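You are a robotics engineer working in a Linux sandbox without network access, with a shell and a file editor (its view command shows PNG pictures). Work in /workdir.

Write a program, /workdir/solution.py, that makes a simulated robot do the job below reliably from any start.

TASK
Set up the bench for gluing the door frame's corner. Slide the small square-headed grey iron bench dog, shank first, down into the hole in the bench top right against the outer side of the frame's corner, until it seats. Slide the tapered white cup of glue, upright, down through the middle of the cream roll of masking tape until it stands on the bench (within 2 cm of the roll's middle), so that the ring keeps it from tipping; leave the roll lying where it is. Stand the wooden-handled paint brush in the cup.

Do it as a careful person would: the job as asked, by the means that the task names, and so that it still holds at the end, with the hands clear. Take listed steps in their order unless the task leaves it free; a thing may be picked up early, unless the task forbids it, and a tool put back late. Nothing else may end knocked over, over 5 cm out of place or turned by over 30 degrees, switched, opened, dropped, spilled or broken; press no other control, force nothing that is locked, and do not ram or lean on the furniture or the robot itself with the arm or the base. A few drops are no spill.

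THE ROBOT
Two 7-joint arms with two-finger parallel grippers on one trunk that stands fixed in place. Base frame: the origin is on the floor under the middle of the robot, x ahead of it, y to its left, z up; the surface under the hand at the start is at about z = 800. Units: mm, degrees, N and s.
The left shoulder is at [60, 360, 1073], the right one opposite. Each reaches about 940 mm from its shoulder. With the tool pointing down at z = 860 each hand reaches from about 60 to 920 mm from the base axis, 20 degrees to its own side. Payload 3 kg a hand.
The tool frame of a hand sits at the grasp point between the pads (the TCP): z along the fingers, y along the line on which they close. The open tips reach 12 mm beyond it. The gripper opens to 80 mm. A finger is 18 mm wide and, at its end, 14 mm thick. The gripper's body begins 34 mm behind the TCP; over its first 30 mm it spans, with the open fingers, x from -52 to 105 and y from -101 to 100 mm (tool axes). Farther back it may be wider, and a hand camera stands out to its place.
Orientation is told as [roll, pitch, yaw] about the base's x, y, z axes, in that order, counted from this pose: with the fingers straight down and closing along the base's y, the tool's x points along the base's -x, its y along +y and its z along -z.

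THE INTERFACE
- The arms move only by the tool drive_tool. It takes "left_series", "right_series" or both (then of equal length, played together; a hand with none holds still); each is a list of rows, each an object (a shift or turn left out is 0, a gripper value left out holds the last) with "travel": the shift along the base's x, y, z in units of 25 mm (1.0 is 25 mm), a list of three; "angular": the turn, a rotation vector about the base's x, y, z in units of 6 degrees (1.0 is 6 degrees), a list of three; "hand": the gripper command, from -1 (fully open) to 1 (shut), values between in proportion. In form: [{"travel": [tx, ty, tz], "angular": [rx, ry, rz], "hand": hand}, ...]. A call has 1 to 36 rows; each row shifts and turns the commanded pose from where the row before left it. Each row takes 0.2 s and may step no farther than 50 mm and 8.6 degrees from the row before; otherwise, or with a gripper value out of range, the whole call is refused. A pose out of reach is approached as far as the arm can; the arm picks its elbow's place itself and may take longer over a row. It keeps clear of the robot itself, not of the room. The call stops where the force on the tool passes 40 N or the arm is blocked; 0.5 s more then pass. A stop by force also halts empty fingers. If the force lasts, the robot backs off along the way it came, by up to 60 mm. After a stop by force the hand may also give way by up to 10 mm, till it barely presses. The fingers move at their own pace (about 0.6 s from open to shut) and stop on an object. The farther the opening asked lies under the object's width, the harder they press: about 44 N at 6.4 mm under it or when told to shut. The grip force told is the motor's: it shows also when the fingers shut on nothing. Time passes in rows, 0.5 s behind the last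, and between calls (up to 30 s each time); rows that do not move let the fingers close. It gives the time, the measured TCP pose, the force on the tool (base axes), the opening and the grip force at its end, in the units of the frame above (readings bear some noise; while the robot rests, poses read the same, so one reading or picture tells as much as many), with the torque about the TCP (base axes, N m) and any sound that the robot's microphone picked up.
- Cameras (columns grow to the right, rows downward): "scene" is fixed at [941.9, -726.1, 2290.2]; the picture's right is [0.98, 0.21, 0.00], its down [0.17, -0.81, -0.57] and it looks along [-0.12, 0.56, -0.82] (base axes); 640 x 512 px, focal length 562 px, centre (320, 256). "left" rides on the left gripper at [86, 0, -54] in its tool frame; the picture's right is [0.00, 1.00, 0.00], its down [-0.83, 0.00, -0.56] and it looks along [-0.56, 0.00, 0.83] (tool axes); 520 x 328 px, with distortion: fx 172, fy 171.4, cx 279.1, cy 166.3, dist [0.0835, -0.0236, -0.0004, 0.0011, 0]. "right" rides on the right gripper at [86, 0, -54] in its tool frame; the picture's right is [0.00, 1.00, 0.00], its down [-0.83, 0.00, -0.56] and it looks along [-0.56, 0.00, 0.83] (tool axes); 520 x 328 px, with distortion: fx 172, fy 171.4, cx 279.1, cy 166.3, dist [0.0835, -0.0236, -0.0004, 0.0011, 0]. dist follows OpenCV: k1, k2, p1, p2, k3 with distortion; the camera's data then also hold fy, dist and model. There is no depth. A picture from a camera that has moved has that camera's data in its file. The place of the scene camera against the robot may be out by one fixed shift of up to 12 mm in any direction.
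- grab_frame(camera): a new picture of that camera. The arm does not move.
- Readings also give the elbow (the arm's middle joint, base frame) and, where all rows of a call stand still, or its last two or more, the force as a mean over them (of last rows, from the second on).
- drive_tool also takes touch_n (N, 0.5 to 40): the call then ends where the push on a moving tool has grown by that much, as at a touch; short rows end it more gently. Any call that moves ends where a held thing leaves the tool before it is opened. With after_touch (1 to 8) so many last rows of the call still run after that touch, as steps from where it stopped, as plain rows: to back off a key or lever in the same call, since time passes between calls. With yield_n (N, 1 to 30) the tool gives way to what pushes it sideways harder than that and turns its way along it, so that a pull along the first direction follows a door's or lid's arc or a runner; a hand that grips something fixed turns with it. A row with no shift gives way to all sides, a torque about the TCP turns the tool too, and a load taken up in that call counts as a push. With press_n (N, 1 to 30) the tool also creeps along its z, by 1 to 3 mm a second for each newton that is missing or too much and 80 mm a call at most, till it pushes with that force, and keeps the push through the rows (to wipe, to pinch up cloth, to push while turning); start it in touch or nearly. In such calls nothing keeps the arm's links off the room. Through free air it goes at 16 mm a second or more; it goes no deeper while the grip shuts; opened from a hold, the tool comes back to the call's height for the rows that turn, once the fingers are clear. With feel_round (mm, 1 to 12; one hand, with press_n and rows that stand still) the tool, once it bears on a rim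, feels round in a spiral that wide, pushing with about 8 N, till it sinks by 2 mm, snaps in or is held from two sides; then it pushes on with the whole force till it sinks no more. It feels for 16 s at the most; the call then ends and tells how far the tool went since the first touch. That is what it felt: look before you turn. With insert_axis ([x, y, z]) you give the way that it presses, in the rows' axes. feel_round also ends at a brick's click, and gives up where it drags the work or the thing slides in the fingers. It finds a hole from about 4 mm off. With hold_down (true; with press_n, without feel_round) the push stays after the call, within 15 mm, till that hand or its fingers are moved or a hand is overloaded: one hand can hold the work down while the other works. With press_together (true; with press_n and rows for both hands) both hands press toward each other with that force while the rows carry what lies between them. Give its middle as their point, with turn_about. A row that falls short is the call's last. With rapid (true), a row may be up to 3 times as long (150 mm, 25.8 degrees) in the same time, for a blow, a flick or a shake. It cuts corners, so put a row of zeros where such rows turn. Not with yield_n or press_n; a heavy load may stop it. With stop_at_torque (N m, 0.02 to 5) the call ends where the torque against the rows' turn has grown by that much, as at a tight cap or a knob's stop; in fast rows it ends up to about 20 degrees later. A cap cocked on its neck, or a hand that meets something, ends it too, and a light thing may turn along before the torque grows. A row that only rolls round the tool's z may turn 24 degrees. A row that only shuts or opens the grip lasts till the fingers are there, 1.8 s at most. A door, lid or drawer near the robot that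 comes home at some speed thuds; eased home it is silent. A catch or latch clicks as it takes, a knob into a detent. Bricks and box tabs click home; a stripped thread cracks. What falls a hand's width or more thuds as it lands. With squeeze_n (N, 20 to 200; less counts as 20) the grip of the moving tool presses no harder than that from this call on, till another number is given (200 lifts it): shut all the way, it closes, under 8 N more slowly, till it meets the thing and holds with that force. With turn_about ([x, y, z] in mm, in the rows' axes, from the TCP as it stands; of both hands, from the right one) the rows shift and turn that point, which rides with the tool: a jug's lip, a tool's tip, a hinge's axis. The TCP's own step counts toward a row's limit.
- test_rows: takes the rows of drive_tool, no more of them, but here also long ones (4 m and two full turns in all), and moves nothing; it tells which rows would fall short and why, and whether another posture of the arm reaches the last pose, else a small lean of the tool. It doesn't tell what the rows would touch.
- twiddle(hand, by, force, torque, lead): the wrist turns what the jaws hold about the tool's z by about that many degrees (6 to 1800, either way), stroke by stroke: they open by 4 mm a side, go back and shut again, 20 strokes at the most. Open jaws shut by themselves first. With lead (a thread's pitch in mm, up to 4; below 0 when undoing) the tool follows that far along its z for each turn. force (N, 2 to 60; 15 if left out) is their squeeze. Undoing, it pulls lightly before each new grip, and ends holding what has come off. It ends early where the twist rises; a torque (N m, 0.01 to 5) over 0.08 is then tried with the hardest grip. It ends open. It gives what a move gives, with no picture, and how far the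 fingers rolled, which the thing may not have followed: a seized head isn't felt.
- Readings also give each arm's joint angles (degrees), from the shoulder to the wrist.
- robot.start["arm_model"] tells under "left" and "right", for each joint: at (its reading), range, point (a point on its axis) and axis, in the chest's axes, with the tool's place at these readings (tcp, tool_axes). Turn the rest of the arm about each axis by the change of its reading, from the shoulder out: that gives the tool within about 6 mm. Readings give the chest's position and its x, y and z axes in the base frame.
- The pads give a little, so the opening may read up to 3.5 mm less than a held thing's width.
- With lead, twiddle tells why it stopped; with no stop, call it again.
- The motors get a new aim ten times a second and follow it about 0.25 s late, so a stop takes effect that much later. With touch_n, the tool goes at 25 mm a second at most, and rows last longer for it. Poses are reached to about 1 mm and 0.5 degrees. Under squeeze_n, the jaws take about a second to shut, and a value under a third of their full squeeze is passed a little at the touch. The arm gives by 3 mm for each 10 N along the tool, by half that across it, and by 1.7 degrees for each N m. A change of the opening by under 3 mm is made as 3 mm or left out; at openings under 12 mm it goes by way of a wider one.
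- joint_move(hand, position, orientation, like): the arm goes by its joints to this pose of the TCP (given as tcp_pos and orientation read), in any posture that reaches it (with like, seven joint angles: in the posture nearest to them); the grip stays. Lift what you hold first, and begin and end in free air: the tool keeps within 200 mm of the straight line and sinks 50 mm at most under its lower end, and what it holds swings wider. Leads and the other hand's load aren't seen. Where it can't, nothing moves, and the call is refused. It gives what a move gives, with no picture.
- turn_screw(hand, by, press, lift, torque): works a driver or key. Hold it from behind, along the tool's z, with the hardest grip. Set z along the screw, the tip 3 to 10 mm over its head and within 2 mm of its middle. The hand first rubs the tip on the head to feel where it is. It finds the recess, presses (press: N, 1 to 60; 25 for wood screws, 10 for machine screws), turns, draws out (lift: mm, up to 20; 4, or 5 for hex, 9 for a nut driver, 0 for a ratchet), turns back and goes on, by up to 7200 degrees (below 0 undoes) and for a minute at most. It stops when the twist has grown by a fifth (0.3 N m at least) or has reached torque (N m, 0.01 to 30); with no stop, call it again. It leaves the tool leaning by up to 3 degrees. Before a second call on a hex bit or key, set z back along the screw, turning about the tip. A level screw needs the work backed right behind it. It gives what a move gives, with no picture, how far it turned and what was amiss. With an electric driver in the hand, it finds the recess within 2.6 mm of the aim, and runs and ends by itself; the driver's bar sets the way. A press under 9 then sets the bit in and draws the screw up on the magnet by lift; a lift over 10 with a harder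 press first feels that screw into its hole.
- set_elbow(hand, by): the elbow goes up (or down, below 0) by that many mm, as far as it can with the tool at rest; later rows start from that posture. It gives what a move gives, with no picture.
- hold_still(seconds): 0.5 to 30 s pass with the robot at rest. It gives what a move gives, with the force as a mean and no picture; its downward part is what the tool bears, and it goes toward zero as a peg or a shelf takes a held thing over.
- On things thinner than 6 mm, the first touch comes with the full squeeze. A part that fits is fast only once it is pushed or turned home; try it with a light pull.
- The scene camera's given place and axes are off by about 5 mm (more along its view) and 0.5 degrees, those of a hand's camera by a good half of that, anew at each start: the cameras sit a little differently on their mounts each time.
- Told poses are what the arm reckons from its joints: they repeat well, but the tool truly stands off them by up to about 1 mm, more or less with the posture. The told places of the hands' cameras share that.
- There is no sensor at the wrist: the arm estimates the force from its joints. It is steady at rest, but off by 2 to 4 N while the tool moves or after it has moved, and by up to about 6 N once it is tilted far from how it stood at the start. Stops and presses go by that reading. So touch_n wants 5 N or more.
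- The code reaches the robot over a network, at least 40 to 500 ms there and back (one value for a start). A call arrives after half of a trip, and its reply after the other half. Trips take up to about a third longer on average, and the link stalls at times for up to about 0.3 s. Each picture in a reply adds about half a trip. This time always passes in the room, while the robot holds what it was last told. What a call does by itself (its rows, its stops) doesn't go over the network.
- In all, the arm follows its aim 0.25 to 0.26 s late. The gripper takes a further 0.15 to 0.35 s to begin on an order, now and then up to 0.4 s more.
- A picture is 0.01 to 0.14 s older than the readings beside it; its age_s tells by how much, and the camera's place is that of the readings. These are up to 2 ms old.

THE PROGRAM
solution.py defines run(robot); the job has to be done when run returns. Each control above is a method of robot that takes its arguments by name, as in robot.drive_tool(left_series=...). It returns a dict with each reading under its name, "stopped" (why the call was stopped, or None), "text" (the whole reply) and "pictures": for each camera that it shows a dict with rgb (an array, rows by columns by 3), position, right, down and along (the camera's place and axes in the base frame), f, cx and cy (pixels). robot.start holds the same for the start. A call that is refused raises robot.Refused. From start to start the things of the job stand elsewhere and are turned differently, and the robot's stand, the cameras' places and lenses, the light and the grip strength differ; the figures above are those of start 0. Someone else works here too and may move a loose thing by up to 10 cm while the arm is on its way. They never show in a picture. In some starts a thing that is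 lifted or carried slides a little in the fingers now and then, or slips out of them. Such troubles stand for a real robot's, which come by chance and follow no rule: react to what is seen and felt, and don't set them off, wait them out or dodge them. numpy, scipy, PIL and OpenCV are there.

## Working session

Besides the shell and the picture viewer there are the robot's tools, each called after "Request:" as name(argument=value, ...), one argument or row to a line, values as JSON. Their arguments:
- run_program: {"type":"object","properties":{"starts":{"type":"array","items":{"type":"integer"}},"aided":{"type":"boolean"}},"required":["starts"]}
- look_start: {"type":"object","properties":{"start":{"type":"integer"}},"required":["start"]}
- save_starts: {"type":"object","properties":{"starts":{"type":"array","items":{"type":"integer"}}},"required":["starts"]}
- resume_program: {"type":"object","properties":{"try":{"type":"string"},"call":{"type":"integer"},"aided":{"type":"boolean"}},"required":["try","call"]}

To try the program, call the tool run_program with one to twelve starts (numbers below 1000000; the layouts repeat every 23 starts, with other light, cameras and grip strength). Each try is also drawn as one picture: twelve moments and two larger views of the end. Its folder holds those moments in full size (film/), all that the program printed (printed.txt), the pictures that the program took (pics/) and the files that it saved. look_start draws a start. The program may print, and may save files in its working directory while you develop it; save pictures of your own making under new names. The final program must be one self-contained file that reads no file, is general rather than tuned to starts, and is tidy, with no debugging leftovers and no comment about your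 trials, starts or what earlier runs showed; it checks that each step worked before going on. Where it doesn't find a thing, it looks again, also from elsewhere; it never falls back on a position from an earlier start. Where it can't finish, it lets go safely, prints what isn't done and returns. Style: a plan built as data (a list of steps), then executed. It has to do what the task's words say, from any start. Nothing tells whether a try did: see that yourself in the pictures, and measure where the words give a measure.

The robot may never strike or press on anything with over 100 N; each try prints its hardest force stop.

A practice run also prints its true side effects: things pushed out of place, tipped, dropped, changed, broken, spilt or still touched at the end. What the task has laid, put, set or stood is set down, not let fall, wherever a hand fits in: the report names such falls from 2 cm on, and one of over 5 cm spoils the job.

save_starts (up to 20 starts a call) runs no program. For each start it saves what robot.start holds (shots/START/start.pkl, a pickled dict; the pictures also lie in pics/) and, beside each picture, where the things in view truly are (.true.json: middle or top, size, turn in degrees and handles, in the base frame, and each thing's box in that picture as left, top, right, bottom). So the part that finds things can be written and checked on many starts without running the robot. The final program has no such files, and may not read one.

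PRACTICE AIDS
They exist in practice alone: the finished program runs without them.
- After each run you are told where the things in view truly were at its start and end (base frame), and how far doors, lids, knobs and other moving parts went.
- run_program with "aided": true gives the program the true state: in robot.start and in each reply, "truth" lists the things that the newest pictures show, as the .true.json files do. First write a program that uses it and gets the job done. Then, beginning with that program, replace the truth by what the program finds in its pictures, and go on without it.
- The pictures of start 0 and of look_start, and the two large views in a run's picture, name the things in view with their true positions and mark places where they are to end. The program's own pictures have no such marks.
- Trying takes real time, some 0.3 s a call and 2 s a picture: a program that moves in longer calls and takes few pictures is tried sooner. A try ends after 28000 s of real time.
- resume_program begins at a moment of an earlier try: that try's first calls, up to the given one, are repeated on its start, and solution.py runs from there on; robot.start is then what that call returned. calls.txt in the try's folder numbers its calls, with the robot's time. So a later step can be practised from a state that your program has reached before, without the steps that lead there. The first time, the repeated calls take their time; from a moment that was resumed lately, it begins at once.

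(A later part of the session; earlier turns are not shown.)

```bash
cd /workdir; cat dev/parts/10_vision.py dev/parts/20_arm.py
```

```text
# ---------------------------------------------------------------- pictures

class View:
    """A picture of a hand's camera, with the fingers masked out."""

    def __init__(self, picture, mount_error, tool, opening):
        axes = np.array([picture["right"], picture["down"], picture["along"]]).T
        self.told = Pose(np.array(picture["position"], float), Rotation.from_matrix(axes).as_matrix())
        self.mount_error, self.tool = mount_error, tool
        self.focal = np.array([picture["f"], picture["fy"]])
        self.centre = np.array([picture["cx"], picture["cy"]]) - 0.5
        self.distortion = picture["dist"]
        self.colour = cv2.GaussianBlur(picture["rgb"].astype(np.float32), (0, 0), 0.7)
        self.clear = np.zeros(self.colour.shape[:2], np.float32)
        self.clear[3:-3, 3:-3] = 1
        for part in gripper_hulls(opening):
            cv2.fillConvexPoly(self.clear, cv2.convexHull(self.pixels(tool(part)).astype(np.int32)), 0)

    @property
    def camera(self):
        return self.told @ Pose(self.mount_error[:3], turn(self.mount_error[3:]))

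    def pixels(self, points):
        x, y, z = np.moveaxis(self.camera.inverse()(points), -1, 0)
        z = np.maximum(z, np.hypot(x, y) / 2 + 1e-6)
        x, y = x / z, y / z
        k1, k2, p1, p2, k3 = self.distortion
        r2 = x * x + y * y
        gain = 1 + r2 * (k1 + r2 * (k2 + r2 * k3))
        return np.stack([x * gain + 2 * p1 * x * y + p2 * (r2 + 2 * x * x),
                         y * gain + 2 * p2 * x * y + p1 * (r2 + 2 * y * y)], -1) * self.focal + self.centre

    def colours(self, points):
        return sample(self.colour, self.pixels(points)[None])[0] + 5

    def from_above(self, z, step):
        """The picture laid onto a level plane: the plane's points, their colours and which are in the clear."""
        span = 1.6 * (self.camera.p[2] - BENCH)
        xs, ys = (np.arange(max(low, at - span), min(high, at + span), step)
                  for at, (low, high) in zip(self.camera.p, WORK_AREA))
        points = np.stack(np.meshgrid(xs, ys, [z], indexing="ij"), -1)[:, :, 0]
        pixels = self.pixels(points)
        return points, sample(self.colour, pixels), sample(self.clear, pixels) > 0.99


def sample(image, pixels):
    return cv2.remap(image, pixels.astype(np.float32), None, cv2.INTER_LINEAR)


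def warmth(colours):
    return np.log(colours[..., 0] / colours[..., 2])


def lightness(colours):
    return np.log(colours.mean(-1))


def gripper_hulls(opening):
    """Convex bodies, in tool axes, that cover what the camera sees of the gripper."""
    def slab(x, near, far, z):
        return [(a, b, z) for a in (-x, x) for b in (near, far)]
    inner = opening / 2 - 2
    finger = [slab(12, inner, inner + 17, 14) + slab(12, inner, inner + 19, -8),
              slab(12, inner + 4, inner + 19, -8) + slab(17, inner + 6, inner + 44, -36)]
    return [np.array(part) * (1, side, 1) for part in finger for side in (-1, 1)] + \
           [np.array(slab(26, y, y + 30, -30) + slab(26, y, y + 30, -56)) for y in range(-105, 100, 30)]


# ---------------------------------------------------------------- finding things by their outlines

@dataclass
class Outline:
    """Points along edges of a thing, in its own frame, and the edge's direction at each."""
    points: np.ndarray
    along: np.ndarray

    def __add__(self, other):
        return Outline(np.r_[self.points, other.points], np.r_[self.along, other.along])

    def rounded(self, radius, eye):
        """Where the edge appears from the eye if it is rounded off. The outline has to run counterclockwise."""
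        sight = eye - self.points
        aside = np.cross(self.along, sight) * np.sign(sight[:, 2:])
        return Outline(self.points + radius * (aside / norm(aside)[:, None] - np.cross(self.along, Z)), self.along)


def polyline(corners, heights, spacing=2.5):
    corners = np.c_[corners, np.broadcast_to(heights, len(corners))]
    points, along = [], []
    for start, end in zip(corners, corners[1:]):
        count = max(round(norm(end - start) / spacing), 1)
        shares = (np.arange(count) + 0.5) / count
        for share in shares[1:-1] if count > 5 else shares:
            points.append(start + share * (end - start))
            along.append((end - start) / norm(end - start))
    return Outline(np.array(points), np.array(along))


def rectangle(x0, x1, width, height):
    return polyline([(x0, -width / 2), (x1, -width / 2), (x1, width / 2), (x0, width / 2), (x0, -width / 2)], height)


def square(side, height):
    return rectangle(-side / 2, side / 2, side, height)


def box_edges(side, low, high):
    posts = [polyline([corner, corner], (low, high)) for corner in product((-side / 2, side / 2), repeat=2)]
    return sum(posts, square(side, low) + square(side, high))


def circle(radius, height, start=0, end=360):
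    angles = np.arange(start, end, 7.5)
    return Outline(radius * heading(angles) + height * Z, heading(angles + 90))


@dataclass
class Block:
    """The room that a thing takes up, in its own frame: a rectangle grown by a radius, up to a height."""
    low: tuple
    high: tuple
    radius: float
    top: float

    def sideways(self, points):
        """How far the points are from it, seen from above; below 0 inside."""
        outside = np.maximum(self.low - points[..., :2], points[..., :2] - self.high)
        return norm(np.maximum(outside, 0)) + np.minimum(outside.max(-1), 0) - self.radius

    def points(self):
        xs = np.linspace(self.low[0], self.high[0], 2 + int(self.high[0] - self.low[0]) // 40)
        core = np.array([(x, y, z) for x in xs for y in (self.low[1], self.high[1]) for z in (0, self.top)])
        return np.unique((core[:, None] + self.radius * heading(np.arange(0, 360, 30))).reshape(-1, 3), axis=0)


@dataclass(eq=False)
class Shape:
    """A thing as it rests on the bench. It is searched by its level outlines and measured by its silhouette."""
    name: str
    block: Block
    outlines: tuple = ()
    yaws: range = range(1)
    has_its_colours: Callable = None
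    silhouette: Callable = None
    step: float = 2.0
    tolerance: float = 1.0

    def seen_from(self, eye):
        return [self.silhouette(eye)] if self.silhouette else self.outlines


@dataclass
class Sighting:
    shape: Shape
    pose: Pose
    support: float = 1.0

    @property
    def yaw(self):
        return bearing(self.pose.R @ X)

    @property
    def tilt(self):
        return np.degrees(np.arccos(min(self.pose.R[2, 2], 1)))

    @property
    def middle(self):
        block = self.shape.block
        return self.pose(np.r_[np.add(block.low, block.high), block.top] / 2)

    def apart(self, other):
        return norm(self.middle[:2] - other.middle[:2])


def edge_field(colours, clear):
    """Per point the direction of the edge there, by its double angle; near length 1 where the edge is distinct."""
    tone = cv2.GaussianBlur(np.log(colours + 15), (0, 0), 0.6)
    dx, dy = np.gradient(tone, axis=(0, 1))
    field = np.stack([(dx * dx - dy * dy).mean(-1), (2 * dx * dy).mean(-1)], -1)
    field = cv2.GaussianBlur(field, (0, 0), 0.6)
    return field / (norm(field) + 0.03 ** 2)[..., None] * cv2.erode(clear.astype(np.float32), None)[..., None]


def candidates(view, shape, count):
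    """The poses on the bench at which the shape's outlines best match the picture's edges."""
    radius = int(max(norm(outline.points[:, :2]).max() for outline in shape.outlines) / shape.step) + 2
    fields = []
    for outline in shape.outlines:
        points, colours, clear = view.from_above(BENCH + outline.points[0, 2], shape.step)
        fields.append(np.pad(edge_field(colours, clear), ((radius, radius), (radius, radius), (0, 0))))
    rows, columns = clear.shape
    best, best_yaw = np.zeros((2, rows, columns), np.float32)
    for yaw in shape.yaws:
        score = np.zeros((rows, columns), np.float32)
        for outline, field in zip(shape.outlines, fields):
            cells = np.rint(outline.points @ turn(yaw * Z).T / shape.step).astype(int) + radius
            double = 2 * np.radians(bearing(outline.along.T) + yaw + 90)
            kernel = np.zeros((2 * radius + 1, 2 * radius + 1, 2), np.float32)
            np.add.at(kernel, (cells[:, 0], cells[:, 1]), np.c_[np.cos(double), np.sin(double)])
            score += cv2.matchTemplate(field, kernel, cv2.TM_CCORR) / len(cells) / len(fields)
        best_yaw[score > best] = yaw
        best = np.maximum(best, score)
    peaks = np.argwhere((best == cv2.dilate(best, np.ones((9, 9)))) & (best > 0.2))
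    peaks = sorted(peaks, key=lambda at: -best[tuple(at)])[:60]
    poses = (on_bench(*points[i, j, :2], best_yaw[i, j]) for i, j in peaks)
    return [pose for pose in poses if shape.has_its_colours(view, pose)][:count]


class Edges:
    """The edges that a view shows across the points of an outline, within some pixels' reach.

    seen tells which points are in the clear, good which of them have a distinct edge that runs the right way.
    """

    def __init__(self, view, outline, pose, reach):
        pixels = view.pixels(pose(outline.points))
        along = view.pixels(pose(outline.points + outline.along)) - pixels
        along /= norm(along)[:, None] + 1e-9
        across = along[:, ::-1] * (1, -1)
        offsets = np.arange(-reach - 1, reach + 1.1, 0.5)
        line = pixels[:, None] + offsets[:, None] * across[:, None]
        left, middle, right = (sample(view.colour, line + side * along[:, None]) for side in (-1, 0, 1))
        profile = (left + middle + right) / 3
        slope = norm(profile[:, 2:] - profile[:, :-2])
        crest = (slope[:, 1:-1] >= slope[:, :-2]) & (slope[:, 1:-1] > slope[:, 2:])
        peak = 1 + np.argmax(crest * np.sqrt(slope[:, 1:-1]) * np.exp(-(offsets[2:-2] / reach) ** 2), 1)
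        every = np.arange(len(peak))
        before, at, after = (slope[every, peak + k] for k in (-1, 0, 1))
        offset = offsets[peak + 1] + 0.25 * np.clip((before - after) / (before - 2 * at + after - 1e-6), -1, 1)
        distinct = (at > 2.0 + 0.025 * norm(profile[every, peak + 1])) & (at > norm(right - left)[every, peak + 1])
        self.seen = sample(view.clear, line).min(1) > 0.99
        self.good = good = self.seen & distinct & crest[every, peak - 1]
        self.view, self.points, self.across = view, outline.points[good], across[good]
        self.found = pixels[good] + offset[good, None] * self.across

    def misses(self, pose):
        return np.sum((self.view.pixels(pose(self.points)) - self.found) * self.across, 1)

    def hits(self, pose, tolerance):
        slack = np.maximum(0.8, tolerance * self.view.focal[0] / norm(pose(self.points) - self.view.camera.p))
        return np.sum(np.abs(self.misses(pose)) < slack)

    def chances(self):
        return max(self.seen.sum(), 0.6 * len(self.seen))


def fit(views, shape, place, spread, reaches=(5, 3, 2)):
    """Adjust some values until the outlines lie on the edges in all views.

    place(values) gives the thing's pose; spread tells how far each value is likely to be from 0.
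    Returns the values and the share of the outlines that an edge supports.
    """
    def residuals(values):
        pose = place(values)
        miss = np.concatenate([edges.misses(pose) for row in table for edges in row])
        return np.r_[miss / np.hypot(1, miss / (reach / 4)) ** 0.8, values / spread]

    values = np.zeros(len(spread))
    for reach in reaches:
        pose = place(values)
        table = [[Edges(view, outline, pose, reach) for outline in shape.seen_from(pose.inverse()(view.camera.p))]
                 for view in views]
        values = least_squares(residuals, values, x_scale=spread, method="lm", ftol=1e-4).x
    pose = place(values)
    return values, np.mean([sum(edges.hits(pose, shape.tolerance) for edges in column)
                            / sum(edges.chances() for edges in column) for column in zip(*table)])


def slid(pose, values):
    """The pose, moved in the bench's plane by (x, y, yaw)."""
    return Pose(pose.p + (values[0], values[1], 0), turn(values[2] * Z) @ pose.R)


def refine(views, shape, guess, reaches=(5, 3, 2)):
    spread = np.array([10, 10, 10 if len(shape.yaws) > 1 else 0.01])
    values, support = fit(views, shape, lambda values: slid(guess, values), spread, reaches)
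    return Sighting(shape, slid(guess, values), support)


def sightings(view, shapes, least=0.5):
    """All that the picture shows of these shapes, the best supported first."""
    found = [refine([view], shape, guess) for shape in shapes for guess in candidates(view, shape, 3)]
    return sorted((one for one in found if one.support >= least), key=lambda one: -one.support)


def best_tilted(views, shape, poses):
    """The best supported sighting near any of the poses, with its tilt and height measured too."""
    def rough_support(pose):
        edges = Edges(views[0], shape.silhouette(pose.inverse()(views[0].camera.p)), pose, 3)
        return edges.hits(pose, 2.0) / edges.chances()

    def measured(guess):
        def place(values):
            return Pose(guess.p + values[:3], guess.R @ turn(values[3:]))

        values, support = fit(views, shape, place, np.array([5, 5, 2, 4, 4, 8]))
        return Sighting(shape, place(values), support)

    return max(map(measured, sorted(poses, key=rough_support)[-25:]), key=lambda one: one.support)


def blue_thing(view):
    """The bluest thing that stands below the camera, as something to keep clear of; None if there is none."""
    points, colours, clear = view.from_above(BENCH + 50, 2.0)
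    blueness = np.median(warmth(colours[clear] + 10)) - warmth(colours + 10)
    blue = clear & (blueness > 0.27) & (colours[..., 2] > 45) & (norm(points[..., :2] - view.camera.p[:2]) < 330)
    count, labels = cv2.connectedComponents(cv2.dilate(blue.astype(np.uint8), np.ones((15, 15))))
    blobs = [blue & (labels == label) for label in range(1, count)]
    blobs = [blob for blob in blobs if np.sum(blueness[blob] > 0.5) > 40]
    if not blobs:
        return None
    middle, size, yaw = cv2.minAreaRect(points[max(blobs, key=np.sum)][:, :2].astype(np.float32))
    half = np.array(size) / 2
    return Sighting(Shape("tape measure", Block(-half, half, 0, 70)), on_bench(*middle, yaw))


# ---------------------------------------------------------------- arms

def hand_points(opening):
    """Points on the outside of the fingers, the gripper, its camera and the wrist, in tool axes."""
    def box(xs, ys, zs):
        return [(x, side * y, z) for x in xs for y in ys for z in zs for side in (-1, 1)]
    jaw = opening / 2
    flank = [box((-10.5, 10.5), (jaw + y,), (z,)) for y, z in ((19, -8), (22, -14), (24, -20), (25, -28))]
    return np.array(box((-9, 9), (jaw, jaw + 14), (12, -1)) + sum(flank, [])
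                    + box((-22, 22), (12, 42, 72, 102), (-34,)) + box((-52, 78, 108), (15,), (-50, -85))
                    + box((-45, 45), (15, 45), (-110, -180, -260)))


def raised(pose, level):
    """The tool pose, raised as far as it takes to have all of the hand above a level."""
    return pose.shifted(max(level - pose(hand_points(80))[:, 2].min(), 0) * Z)


class Joints:
    """An arm's kinematics, for choosing postures that are well inside the joints' ranges."""

    EASY = np.array([0.0, 0.0, 0.0, 120.0, 0.0, 60.0, -45.0])
    PULL = np.array([0.5, 0.15, 0.5, 0.05, 0.15, 0.05, 0.03])

    def __init__(self, start, side):
        model = start["arm_model"][side]
        chest = Pose(np.array(start["chest position"]), np.array(start["chest axes"]).T)
        self.zero = np.array(model["at"])
        self.low, self.high = np.array(model["range"]).T
        self.points = chest(model["point"])
        self.axes = np.array(model["axis"]) @ chest.R.T
        self.axes /= norm(self.axes)[:, None]
        self.tool = chest @ Pose(np.array(model["tcp"]), np.array(model["tool_axes"]).T)
        self.postures = {}

    def forward(self, angles):
        link = Pose(np.zeros(3), np.eye(3))
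        points, axes = [], []
        for R, point, axis in zip(turn(self.axes * (angles - self.zero)[:, None]), self.points, self.axes):
            points.append(link(point))
            axes.append(link.R @ axis)
            link = link @ Pose(point - R @ point, R)
        return link @ self.tool, np.array(points), np.array(axes)

    def solve(self, goal, angles):
        """Joint angles near the given ones that put the tool at the goal, or None."""
        low, high = self.low + 6, self.high - 6
        for round_ in range(40):
            tool, points, axes = self.forward(angles)
            error = np.r_[(goal.p - tool.p) / 300, np.radians(turn_between(tool.R, goal.R))]
            if round_ >= 12 and norm(error) < 0.003:
                return angles if points[3, 2] > BENCH + 240 else None
            jacobian = np.r_[np.cross(axes, tool.p - points).T / 300, axes.T]
            freedom = np.clip(np.minimum(angles - low, high - angles) / 15, 0.02, 1)
            inverse = (jacobian * freedom).T @ np.linalg.inv((jacobian * freedom) @ jacobian.T + 1e-3 * np.eye(6))
            step = inverse @ error
            if round_ < 12:
                step += (np.eye(7) - inverse @ jacobian) @ (self.PULL * np.radians(self.EASY - angles))
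            angles = np.clip(angles + np.degrees(step) * min(1, 0.5 / np.abs(step).max()), low, high)
        return None

    def strain(self, angles):
        """0 for an easy posture; more near a joint's end, with the arm stretched or twisted, the wrist straight."""
        if angles is None:
            return np.inf
        room = np.r_[np.minimum(angles - self.low, self.high - angles), angles[3] - 30, angles[5] + 10]
        return np.sum(np.maximum(1 - room / 25, 0) ** 2) + ((angles[0] - angles[2]) / 200) ** 2 + (angles[6] / 400) ** 2

    def strain_along(self, poses, angles):
        worst = 0.0
        for pose in poses:
            before, angles = angles, self.solve(pose, angles)
            if angles is None or np.abs(angles - before).max() > 70:
                return np.inf
            worst = max(worst, self.strain(angles))
        return worst

    def posture(self, goal):
        """The easiest joint angles for a tool pose, or None."""
        key = tuple(np.r_[goal.p, 100 * goal.R.ravel()].round())
        if key not in self.postures:
            found = [self.solve(goal, np.r_[self.EASY[:6], roll]) for roll in (-45.0, -160.0, 70.0)]
            self.postures[key] = min(found, key=self.strain)
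        return self.postures[key]


class Arm:
    """One arm with its gripper and camera. Both arms share the dict of the newest readings."""

    def __init__(self, robot, side, readings):
        self.robot, self.side, self.readings = robot, side, readings
        self.joints = Joints(robot.start, side)
        self.mount_error = np.zeros(6)
        picture = robot.start["pictures"][side]
        self.mount = self.pose.inverse() @ View(picture, self.mount_error, self.pose, self.opening).camera

    def read(self, name):
        return np.array(self.readings[f"{self.side}_{name}"], float)

    @property
    def pose(self):
        return Pose(self.read("tcp_pos"),
                    Rotation.from_euler("xyz", self.read("orientation"), degrees=True).as_matrix() @ TOOL_DOWN)

    @property
    def opening(self):
        return float(self.read("grip_width"))

    def drive(self, rows, **options):
        """Play rows; tell why they were stopped, if they were."""
        for first in range(0, len(rows), 36):
            self.readings.update(self.robot.drive_tool(**{f"{self.side}_series": rows[first:first + 36]}, **options))
            if self.readings["stopped"]:
                break
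        return self.readings["stopped"]

    def rows(self, poses, speed, spin):
        rows, last = [], self.pose
        for pose in poses:
            shift, rotation = pose.p - last.p, turn_between(last.R, pose.R)
            count = int(np.ceil(max(norm(shift) / speed, norm(rotation) / spin, 0.01) / 0.2))
            rows += [{"travel": (shift / count / 25).tolist(), "angular": (rotation / count / 6).tolist()}] * count
            last = pose
        return rows

    def move(self, *poses, speed=150, spin=40, slack=6):
        """Go through the poses on straight lines, in free air, to within slack of the last."""
        if stopped := self.drive(self.rows(poses, speed, spin)):
            raise Setback(f"the {self.side} hand was {stopped}")
        if norm(self.pose.p - poses[-1].p) > slack or norm(turn_between(self.pose.R, poses[-1].R)) > slack / 1.5:
            raise Setback(f"the {self.side} hand fell short of its goal")

    def feel(self, pose, speed=20, force=6):
        """Go toward the pose until something is touched; tell whether it was."""
        return bool(self.drive(self.rows([pose], speed, 10), touch_n=force))

    def grip(self, opening):
        self.drive([{"hand": 1 - opening / 40}])

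    def rise(self, level):
        if raised(self.pose, level).p[2] > self.pose.p[2] + 3:
            self.move(raised(self.pose, level), slack=25)

    def aloft(self, pose, level):
        """The pose, taken far above the level and with the wrist drawn in to within easy reach."""
        outward = (pose(-215 * Z) - self.joints.points[1]) * (1, 1, 0)
        return raised(pose, level + 90).shifted(-outward * max(1 - 650 / norm(outward), 0))

    def change_posture(self, goal, angles, level, splits=2):
        """Go by the joints to a pose aloft; if the robot finds no way there, by way of the posture in between."""
        orientation = Rotation.from_matrix(goal.R @ TOOL_DOWN).as_euler("xyz", degrees=True)
        try:
            self.readings.update(self.robot.joint_move(hand=self.side, position=goal.p.tolist(),
                                                       orientation=orientation.tolist(), like=angles.tolist()))
        except self.robot.Refused:
            if not splits:
                raise
            between = (self.read("joint angles") + angles) / 2
            self.change_posture(self.aloft(self.joints.forward(between)[0], level), between, level, splits - 1)
            self.change_posture(goal, angles, level, splits - 1)

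    def travel(self, goal, angles, level):
        """Take the empty hand to the goal, into the posture given, by a way that is all above the level."""
        self.rise(level)
        if np.abs(angles - self.read("joint angles")).max() > 35:
            self.move(self.aloft(self.pose, level), slack=40)
            self.change_posture(self.aloft(goal, level), angles, level)
        self.move(raised(goal, level), goal)

    def viewpoint(self, target, yaw, lean, distance):
        """The tool pose from which the camera has the target in its open view."""
        camera = Pose(np.zeros(3), pointing(yaw, lean)) @ self.mount
        return Pose(target - camera(distance * np.array([0, -0.14, 0.99])), pointing(yaw, lean))

    def look(self):
        self.readings.update(self.robot.hold_still(seconds=0.5))
        picture = self.robot.grab_frame(camera=self.side)["pictures"][self.side]
        return View(picture, self.mount_error, self.pose, self.opening)

    def sees_all_at_rest(self):
        tones = np.array([lightness(cv2.blur(self.look().colour, (5, 5)) + 15) for _ in range(3)])
        tones -= np.median(tones, (1, 2), keepdims=True)
        return np.sum(np.ptp(tones, axis=0) > 0.2) < 200
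```

```bash
cd /workdir; cat dev/hooks.py dev/mischief.py dev/lib.py dev/t35.py dev/t25.py dev/lg.sh dev/pv.py; ls runs | tail -30
```

```text
# ======== development hooks
import pickle as _pk, time as _tm, traceback as _tb
np.set_printoptions(precision=1, suppress=True, linewidth=200)
_LOG = []; _T = {}; _J = []
_NAMES = {"bench dog": "iron bench dog", "cup": "glue cup", "tape roll": "masking tape", "brush": "paint brush", "frame": "dog hole", "water pot": "brush water pot"}
def _truth():
    for o in _J[0].left.readings.get("truth") or []: _T[o["name"]] = o
def _t(name):
    _truth(); o = _T.get(_NAMES.get(name, name))
    return None if o is None else np.array(o.get("centre", o.get("top")), float)
def _say(*a): print(file=_F, *(f"[{_J[0].left.readings['time_s']:.0f}]", *a), flush=True)
_F = open("log.txt", "w"); _print = print
def print(*a, **k):
    _print(*a, **{**k, "file": _F})
def _say0(*a): print(f"[{_J[0].left.readings['time_s']:.0f}]", *a)
def _sh(shape): return next((k for k, v in globals().items() if v is shape), shape.name)
def _desc(s):
    if s is None: return "None"
    t = _t(s.shape.name); m = s.pose.p if s.shape is CORNER else s.pose([39, 0, 0]) if s.shape is BRUSH else s.middle
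    return f"{_sh(s.shape)} {m[:2]} yaw {s.yaw:.0f} sup {s.support:.2f}" + ("" if t is None else f" err {m[:2] - t[:2]}")
def _wrap(cls, name, after=None, before=None):
    f = getattr(cls, name)
    def g(self, *a, **k):
        if before: before(self, *a, **k)
        t0 = _tm.process_time(); r = f(self, *a, **k)
        if after: after(self, r, _tm.process_time() - t0, *a, **k)
        return r
    setattr(cls, name, g)
_vi = View.__init__
def _vinit(self, picture, *a):
    _vi(self, picture, *a); self.pic = dict(picture)
View.__init__ = _vinit
def _looked(arm, v, dt):
    import sys
    _truth(); tags = [f.name for f in _tb.extract_stack() if f.name not in ("g", "_looked", "<listcomp>")][-3:]
    _LOG.append(dict(pic=v.pic, side=arm.side, tag="/".join(tags), p=v.tool.p, R=v.tool.R, w=arm.opening, truth=dict(_T), err=arm.mount_error.copy(), t=arm.readings["time_s"], things={k: (_sh(s.shape), s.pose.p, s.pose.R) for k, s in _J[0].bench.things.items()}))
_wrap(Arm, "look", _looked)
_wrap(Job, "__init__", lambda j, *a: _J.append(j))
_wrap(Job, "calibrate", lambda j, r, dt, arm, *a: _say("cal", arm.side, _desc(r), arm.mount_error))
_wrap(Job, "confirm", lambda j, r, dt, g: _say("confirm", _desc(r), f"#{len(_LOG) - 1}"))
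_wrap(Job, "find_dog", lambda j, r, dt: r.shape is LEANING_DOG and _say("leaning", _desc(r), f"tilt {r.tilt:.0f}"))
_wrap(Job, "find_brush", lambda j, r, dt: r.tilt > 0.01 and _say("leaning", _desc(r), f"tilt {r.tilt:.1f} z {r.pose([39, 0, 8.5])[2]:.1f}"))
_wrap(Job, "survey", lambda j, r, dt: _say("survey", "; ".join(f"{_sh(s.shape)}{s.middle[:2].round()}{s.support:.2f}" + ("" if _t(k) is None or k == "frame" else f"/{norm(s.middle[:2] - _t(k)[:2]):.0f}") for k, s in j.bench.things.items())))
PLAN[1].act = Job.survey
def _tr(b, r, dt, *a):
    _say("plan", None if r is None else f"{r.arm.side} grip {(GRIPS[r.thing.shape] + SHIFTING_GRIPS.get(r.thing.shape, [])).index(r.grip)} yaw {r.thing.yaw:.0f} swing {r.swing:.0f} tip {r.target.tip:.0f} to {r.target.point} q {r.angles.round()}", f"{dt:.1f}s")
_wrap(Bench, "best_transfer", _tr)
def _held(tr):
    t = _t(tr.thing.shape.name)
    if t is None: return ""
    b = tr.thing.shape.block; pose = tr.arm.pose @ tr.grip.tool.inverse()
    return f"held err {pose([39, 0, 8.5] if tr.thing.shape is BRUSH else np.r_[np.add(b.low, b.high), b.top] / 2) - t} tilt {_T[_NAMES[tr.thing.shape.name]].get('tilt')}"
_wrap(Job, "pick_up", lambda j, r, dt, tr: _say("picked", f"w {tr.arm.opening:.1f} f {tr.arm.read('grip_force'):.0f} sup {tr.thing.support:.2f}", _held(tr), f"#{len(_LOG) - 1}"))
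_wrap(Job, "carry", lambda j, r, dt, tr: _say("carried", _held(tr), tr.arm.read("joint angles").round()))
_wrap(Job, "regard_load", lambda j, r, dt, tr, v: _say("regarded", _held(tr), f"#{len(_LOG) - 1}"))
_wrap(Job, "lower", lambda j, r, dt, tr, *s: _say("lowered", f"dz {tr.arm.pose.p[2] - tr.place.p[2]:.1f}", tr.arm.read("ft_force"), _held(tr)))
_wrap(Arm, "sees_all_at_rest", lambda a, r, dt: _say("at rest", r))
def _drove(arm, r, dt, rows, **o):
    if "feel_round" in o: _say("feel_round", arm.pose.p)
    elif r and "as much as" not in r: _say("STOP", arm.pose.p, r[:70])
_wrap(Arm, "drive", _drove)
for _s in PLAN[2:5]:
    if _s.is_done:
        def _mk(f):
            def g(job):
                r = f(job); _say(f.__name__, r, f"#{len(_LOG) - 1}"); return r
            return g
        _s.is_done = _mk(_s.is_done)
_run = run
def run(robot):
    try: _run(robot)
    finally:
        _truth(); _pk.dump(_LOG, open("data.pkl", "wb"))
        for n in ("iron bench dog", "glue cup", "paint brush"):
            if n in _T: print(n, _T[n]["centre"], "tilt", _T[n]["tilt"], end="; ")
        _F.flush()

# ======== deliberate drops, for exercising the recoveries
_rng = np.random.default_rng(); _left = dict(DROPS)
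_carry = Job.carry
def _bad_carry(self, tr):
    name = tr.thing.shape.name
    if _left.get(name, 0) > 0 and (tr.thing.shape is DOG or name != "bench dog" or _rng.random() < 0.15):
        _left[name] -= 1
        if "AT_HOLE" in globals() and tr.thing.shape is DOG:
            arm = tr.arm; off = heading(_rng.uniform(110, 250)) * _rng.uniform(*AT_HOLE); h = _rng.choice([7, 7, 15, 28]); off[0] = min(off[0], -1)
            self.holding.trail = self.bench.route(tr); arm.move(*self.holding.trail, tr.place.shifted((SHANK + h) * Z + off), speed=110, spin=35)
            arm.grip(54); arm.drive([{}] * 5); _truth(); o = _T[_NAMES[name]]; _say("DROP", off, h, np.array(o["centre"]) - tr.target.point, "tilt", o["tilt"], "yaw", o["yaw"])
            raise Setback("dropped")
        if "ONTO" in globals():
            roll = self.bench.things["tape roll"].pose.p; arm = tr.arm; tr.target = Target(roll, (0, 0, 0)); best = None
            for k in range(60):
                tr.swing = _rng.uniform(-90, 90); end = (130 * X, -62 * X)[int(_rng.random() < 0.3)]; out = (tr.turned(1) @ -end); out /= norm(out)
                tr.target = Target(roll + (turn(_rng.uniform(-60, 60) * Z) @ out) * 62 + 0 * Z, end)
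                g = self.bench.gap(tr.goal(BRUSH.block.points() * (1, 1, 0)) + 50 * Z, "brush")
                if g > 2 and self.bench.gap(tr.place.shifted(35 * Z)(hand_points(50)), "brush") > 5 and arm.joints.strain_along(self.bench.route(tr) + [tr.place], tr.angles) < 1.5: break
            self.holding.trail = self.bench.route(tr); arm.move(*self.holding.trail, tr.place.shifted(32 * Z), speed=110, spin=35)
            arm.grip(50); arm.drive([{}] * 5); _truth(); o = _T[_NAMES[name]]; _say("DROP", name, k, o["centre"], "tilt", o["tilt"], "yaw", o["yaw"])
            raise Setback("dropped")
        self.holding.trail = self.bench.route(tr)
        rows = tr.arm.rows(self.holding.trail, 110, 35); n = min(int(_rng.integers(*ROWS)), len(rows) - 1)
        if n < 0: n += len(rows)
        rows = [dict(r) for r in (rows + [{}] * 3)[:n + 3]]
        if name == "bench dog":
            twist = heading(_rng.uniform(0, 360)) * _rng.uniform(*TWIST) / 6 / (n + 1)
            for r in rows[:n + 1]: r["angular"] = (np.array(r.get("angular", [0, 0, 0])) + twist * min(1, 0.5 / (norm(twist) + 1e-9))).tolist()
        rows[n]["hand"] = -0.5
        tr.arm.drive(rows); tr.arm.drive([{}] * 5); _truth(); o = _T[_NAMES[name]]
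        _say("DROP", name, "row", n, o["centre"], "tilt", o["tilt"], "yaw", o["yaw"])
        raise Setback("dropped")
    return _carry(self, tr)
Job.carry = _bad_carry

# ======== resuming with the knowledge of an earlier run
if "RESUME" in globals():
    _D = _pk.load(open(f"/workdir/runs/{RESUME[0]}/data.pkl", "rb"))
    _S0 = _pk.load(open(f"/workdir/shots/{int(RESUME[0].split('start')[1]) % 23}/start.pkl", "rb"))
    _init = Job.__init__
    def _resumed(self, robot):
        class R:
            start = _S0
            def __getattr__(s, k): return getattr(robot, k)
        _init(self, R()); self.left.readings.update(robot.hold_still(seconds=0.5))
        for r in _D[:RESUME[1] + 1]: getattr(self, r["side"]).mount_error = r["err"]
        for k, (sh, p, R_) in _D[RESUME[1]]["things"].items():
            if sh in globals(): self.bench.note(Sighting(globals()[sh], Pose(p, R_)))
    Job.__init__ = _resumed
    del PLAN[:RESUME[2]]
    if len(RESUME) > 3: del PLAN[RESUME[3] - RESUME[2]:-1]
if "CUT" in globals(): del PLAN[CUT[0]:CUT[1]]
if "FORCE" in globals():
    _bt = Bench.best_transfer; _flip = [0, 0]
    def _forced(self, thing, grips, targets, arms, limit):
        if thing.shape.name == "bench dog" and thing.apart(self.things["cup"]) < 180 and _flip[1] < 2:
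            _flip[1] += 1; return None
        if thing.shape is LYING_DOG:
            if limit < 3:
                _flip[0] += 1
                if _flip[0] % 3: return None
            else:
                high = [g for g in grips if g.tool.p[0] == 3]
                for k in _rng.permutation(len(high)):
                    if r := _bt(self, thing, [high[k]], targets, arms, limit): return r
        return _bt(self, thing, grips, targets, arms, limit)
    Bench.best_transfer = _forced
if "FRESH" in globals():
    _S0 = _pk.load(open(f"/workdir/shots/{FRESH % 23}/start.pkl", "rb"))
    _init = Job.__init__
    def _fresh(self, robot):
        class R:
            start = _S0
            def __getattr__(s, k): return getattr(robot, k)
        _init(self, R()); self.left.readings.update(robot.hold_still(seconds=0.5))
    Job.__init__ = _fresh
if "WEAK" in globals():
    _pu = Job.pick_up; _weak = [WEAK]
    def _weak_pick(self, tr):
        _pu(self, tr)
        if tr.thing.shape is UPTURNED_DOG and _weak[0] > 0:
            _weak[0] -= 1; tr.arm.drive([{"hand": 1}, {}, {}], squeeze_n=20); _say("weak", tr.arm.read("grip_force"))
    Job.pick_up = _weak_pick
    _lg = Job.let_go
    def _strong(self, *a):
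        arm = self.holding.transfer.arm; _lg(self, *a); arm.drive([{}], squeeze_n=200)
    Job.let_go = _strong
import os,time
_d=os.path.dirname(os.path.abspath(__file__))
exec(''.join(open(f'{_d}/parts/{n}').read() for n in sorted(os.listdir(_d+'/parts')) if n.endswith('.py')))
import ds
from geo import mont,save
def V(r,err=None): return View(r['pic'],np.zeros(6) if err is None else err,Pose(r['p'],r['R']),r['w'])
def draw(view,items,k=1):
    im=cv2.resize((view.colour*(0.6+0.4*view.clear[...,None])).astype(np.uint8),None,fx=k,fy=k,interpolation=cv2.INTER_CUBIC)
    for shape,pose in items:
        for u,v in view.pixels(pose(np.concatenate([o.points for o in shape.seen_from(pose.inverse()(view.camera.p))]))): cv2.circle(im,(int((u+.5)*k),int((v+.5)*k)),0 if k<2 else 1,(0,255,0),-1)
    return im
def T(r,n):
    o=r['truth'][n]; return np.array(o.get('centre',o.get('top')),float)
from lib import *
import pickle,glob,sys
from multiprocessing import Pool
def best(views,cup):
    def place(values):
        R = turn((yaw + values[0]) * Z) @ turn(values[1] * X + (lean + values[2]) * Y) @ turn(90 * Y)
        return Pose(cup + (values[3], values[4], CUP_FLOOR) - R @ BRUSH_TIP, R)
    res=[]
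    for lean, yaw in product((BRUSH_LEAN, 0), range(0, 360, 10)):
        v,s=fit(views, STANDING_BRUSH, place, np.array([10, 3, 3, 4, 4]), (10, 5, 3, 2))
        p=place(v); sight=views[0].camera.p-p.p
        res.append((round(float(s),2),int(lean),int(yaw+v[0]),int(np.degrees(np.arccos(-(p.R@X)@sight/norm(sight))))))
    return max(res)
def one(d):
    out=[]
    try: D=pickle.load(open(d+'/data.pkl','rb'))
    except Exception: return out
    for i,r in enumerate(D):
        if 'cup' not in r.get('things',{}): continue
        if 'brush_stands' in r['tag'] or 'cup_stands' in r['tag']:
            t=r['truth'].get('paint brush'); pos=None if t is None else t['centre'][2]>880
            v=V(r,r['err']); cup=r['things']['cup'][1]
            pair=None
            if i+1<len(D) and D[i+1]['tag']==r['tag']: pair=best([v,V(D[i+1],r['err'])],cup)
            out.append((d.split('/')[-1],i,'brush' if 'brush_stands' in r['tag'] else 'cup',pos,best([v],cup),pair))
    return out
if __name__=='__main__':
    ds_=sorted(glob.glob('/workdir/runs/02[4-9]_*')+glob.glob('/workdir/runs/03[0-8]_*'))
    with Pool(8) as p: R=sum(p.map(one,ds_),[])
    pickle.dump(R,open('bs.pkl','wb'))
    for r in R:
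        if r[2]=='brush': print(r)
    print('neg',sorted([r[4][0] for r in R if r[2]=='cup' and not r[3]])[::-1][:20],len([r for r in R if r[2]=='cup']))
    print('negpair',sorted([r[5][0] for r in R if r[2]=='cup' and not r[3] and r[5]])[::-1][:20])
from lib import *
import pickle,sys
np.set_printoptions(precision=0,suppress=True,linewidth=200)
class Rb: pass
for s in ds.runs():
    rb=Rb(); rb.start=pickle.load(open(f'../shots/{s%23}/start.pkl','rb')); job=Job(rb); D=ds.load(s); t0=D[5]['truth']; t=D[-1]['truth']; b=job.bench
    hole=on_bench(*T(D[-1],'dog hole')[:2]); b.note(Sighting(CORNER,hole))
    def P(o,back=0): return on_bench(*o['centre'][:2],o['yaw'])@Pose(-back*X,np.eye(3))
    dog=b.note(Sighting(DOG,P(t0['iron bench dog']))); cup=b.note(Sighting(CUP,on_bench(*t['glue cup']['centre'][:2]))); roll=b.note(Sighting(ROLL,P(t['masking tape']))); br=b.note(Sighting(BRUSH,P(t['paint brush'],39)))
    b.note(Sighting(POT,hole.shifted([292,600,0]))); b.note(blue_thing(V(D[0])))
    def go(th,tg,grips=None):
        grips=grips or GRIPS[th.shape]; r=b.best_transfer(th,grips,tg,job.arms_for(th),2.0)
        if r is None: print(f'   {th.shape.name} NONE',end=''); return
        ro=b.route(r); J=r.arm.joints; st=J.strain_along(ro+[r.place],r.angles); h=hand_points(r.grip.opening); n=th.shape.name
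        print(f'   {n[-3:]} {r.arm.side[0]} g{grips.index(r.grip)} y{bearing(r.pick.R@-X):.0f} sw{r.swing:.0f} st{st:.1f} gap {b.gap(r.pick(h),n):.0f}/{b.gap(r.place(h),n):.0f}',end='')
        if th.shape is BRUSH:
            back=-heading(bearing(r.place.R@Z)); out=[r.place.shifted(30*back),r.place.shifted(55*back+15*Z),r.place.shifted(85*back+60*Z)]
            print(f' back {bearing(back):.0f} st',[round(float(J.strain_along(ro+[r.place]+out[:k],r.angles)),1) for k in (1,2,3)],'gap',[round(b.gap(o(hand_points(52)),n)) for o in out],end='')
        return r
    print(s%23,end='')
    go(dog,[Target(hole.p-40*Z,square_with=0,approach=-18*X)]); b.note(Sighting(SEATED_DOG,hole))
    go(cup,[Target(roll.pose.p)]); b.note(Sighting(CUP,roll.pose))
    go(br,[Target(roll.pose.p+7*Z,BRUSH_TIP,tip=90,withdrawal=100)])
    print()
#!/bin/bash
# usage: lg.sh RUNPREFIX [egrep pattern]
for d in /workdir/runs/$1*; do echo "== $(basename $d)"; grep -E "${2:-DROP|STOP|: |None|leaning|True|feel_round}" $d/log.txt | grep -v "the commanded pose\|: dropped" | sed 's/stopped in row/row/; s/(right hand): //; s/(left hand): //' | cut -c1-${3:-110}; done
import cv2, numpy as np, sys, glob
ims=[]
for a in sys.argv[1:]:
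    if 'start' in a: run=a; continue
    im=cv2.imread(glob.glob(f'/workdir/runs/{run}/pics/{int(a):03d}_*.png')[0]); cv2.putText(im,run[4:]+' '+a,(5,20),0,0.6,(0,255,255),2); ims.append(im)
while len(ims)%3: ims.append(ims[0]*0)
cv2.imwrite('/workdir/dev/a.png',np.vstack([np.hstack(ims[i:i+3]) for i in range(0,len(ims),3)]))
044_start105
044_start106
044_start107
044_start115
044_start138
044_start98
044_start99
045_start103
046_start108
046_start109
046_start110
046_start111
046_start112
046_start113
046_start114
046_start116
046_start117
046_start118
046_start119
046_start120
047_start0
047_start1
047_start11
047_start13
047_start15
047_start2
047_start3
047_start5
047_start7
047_start8
```

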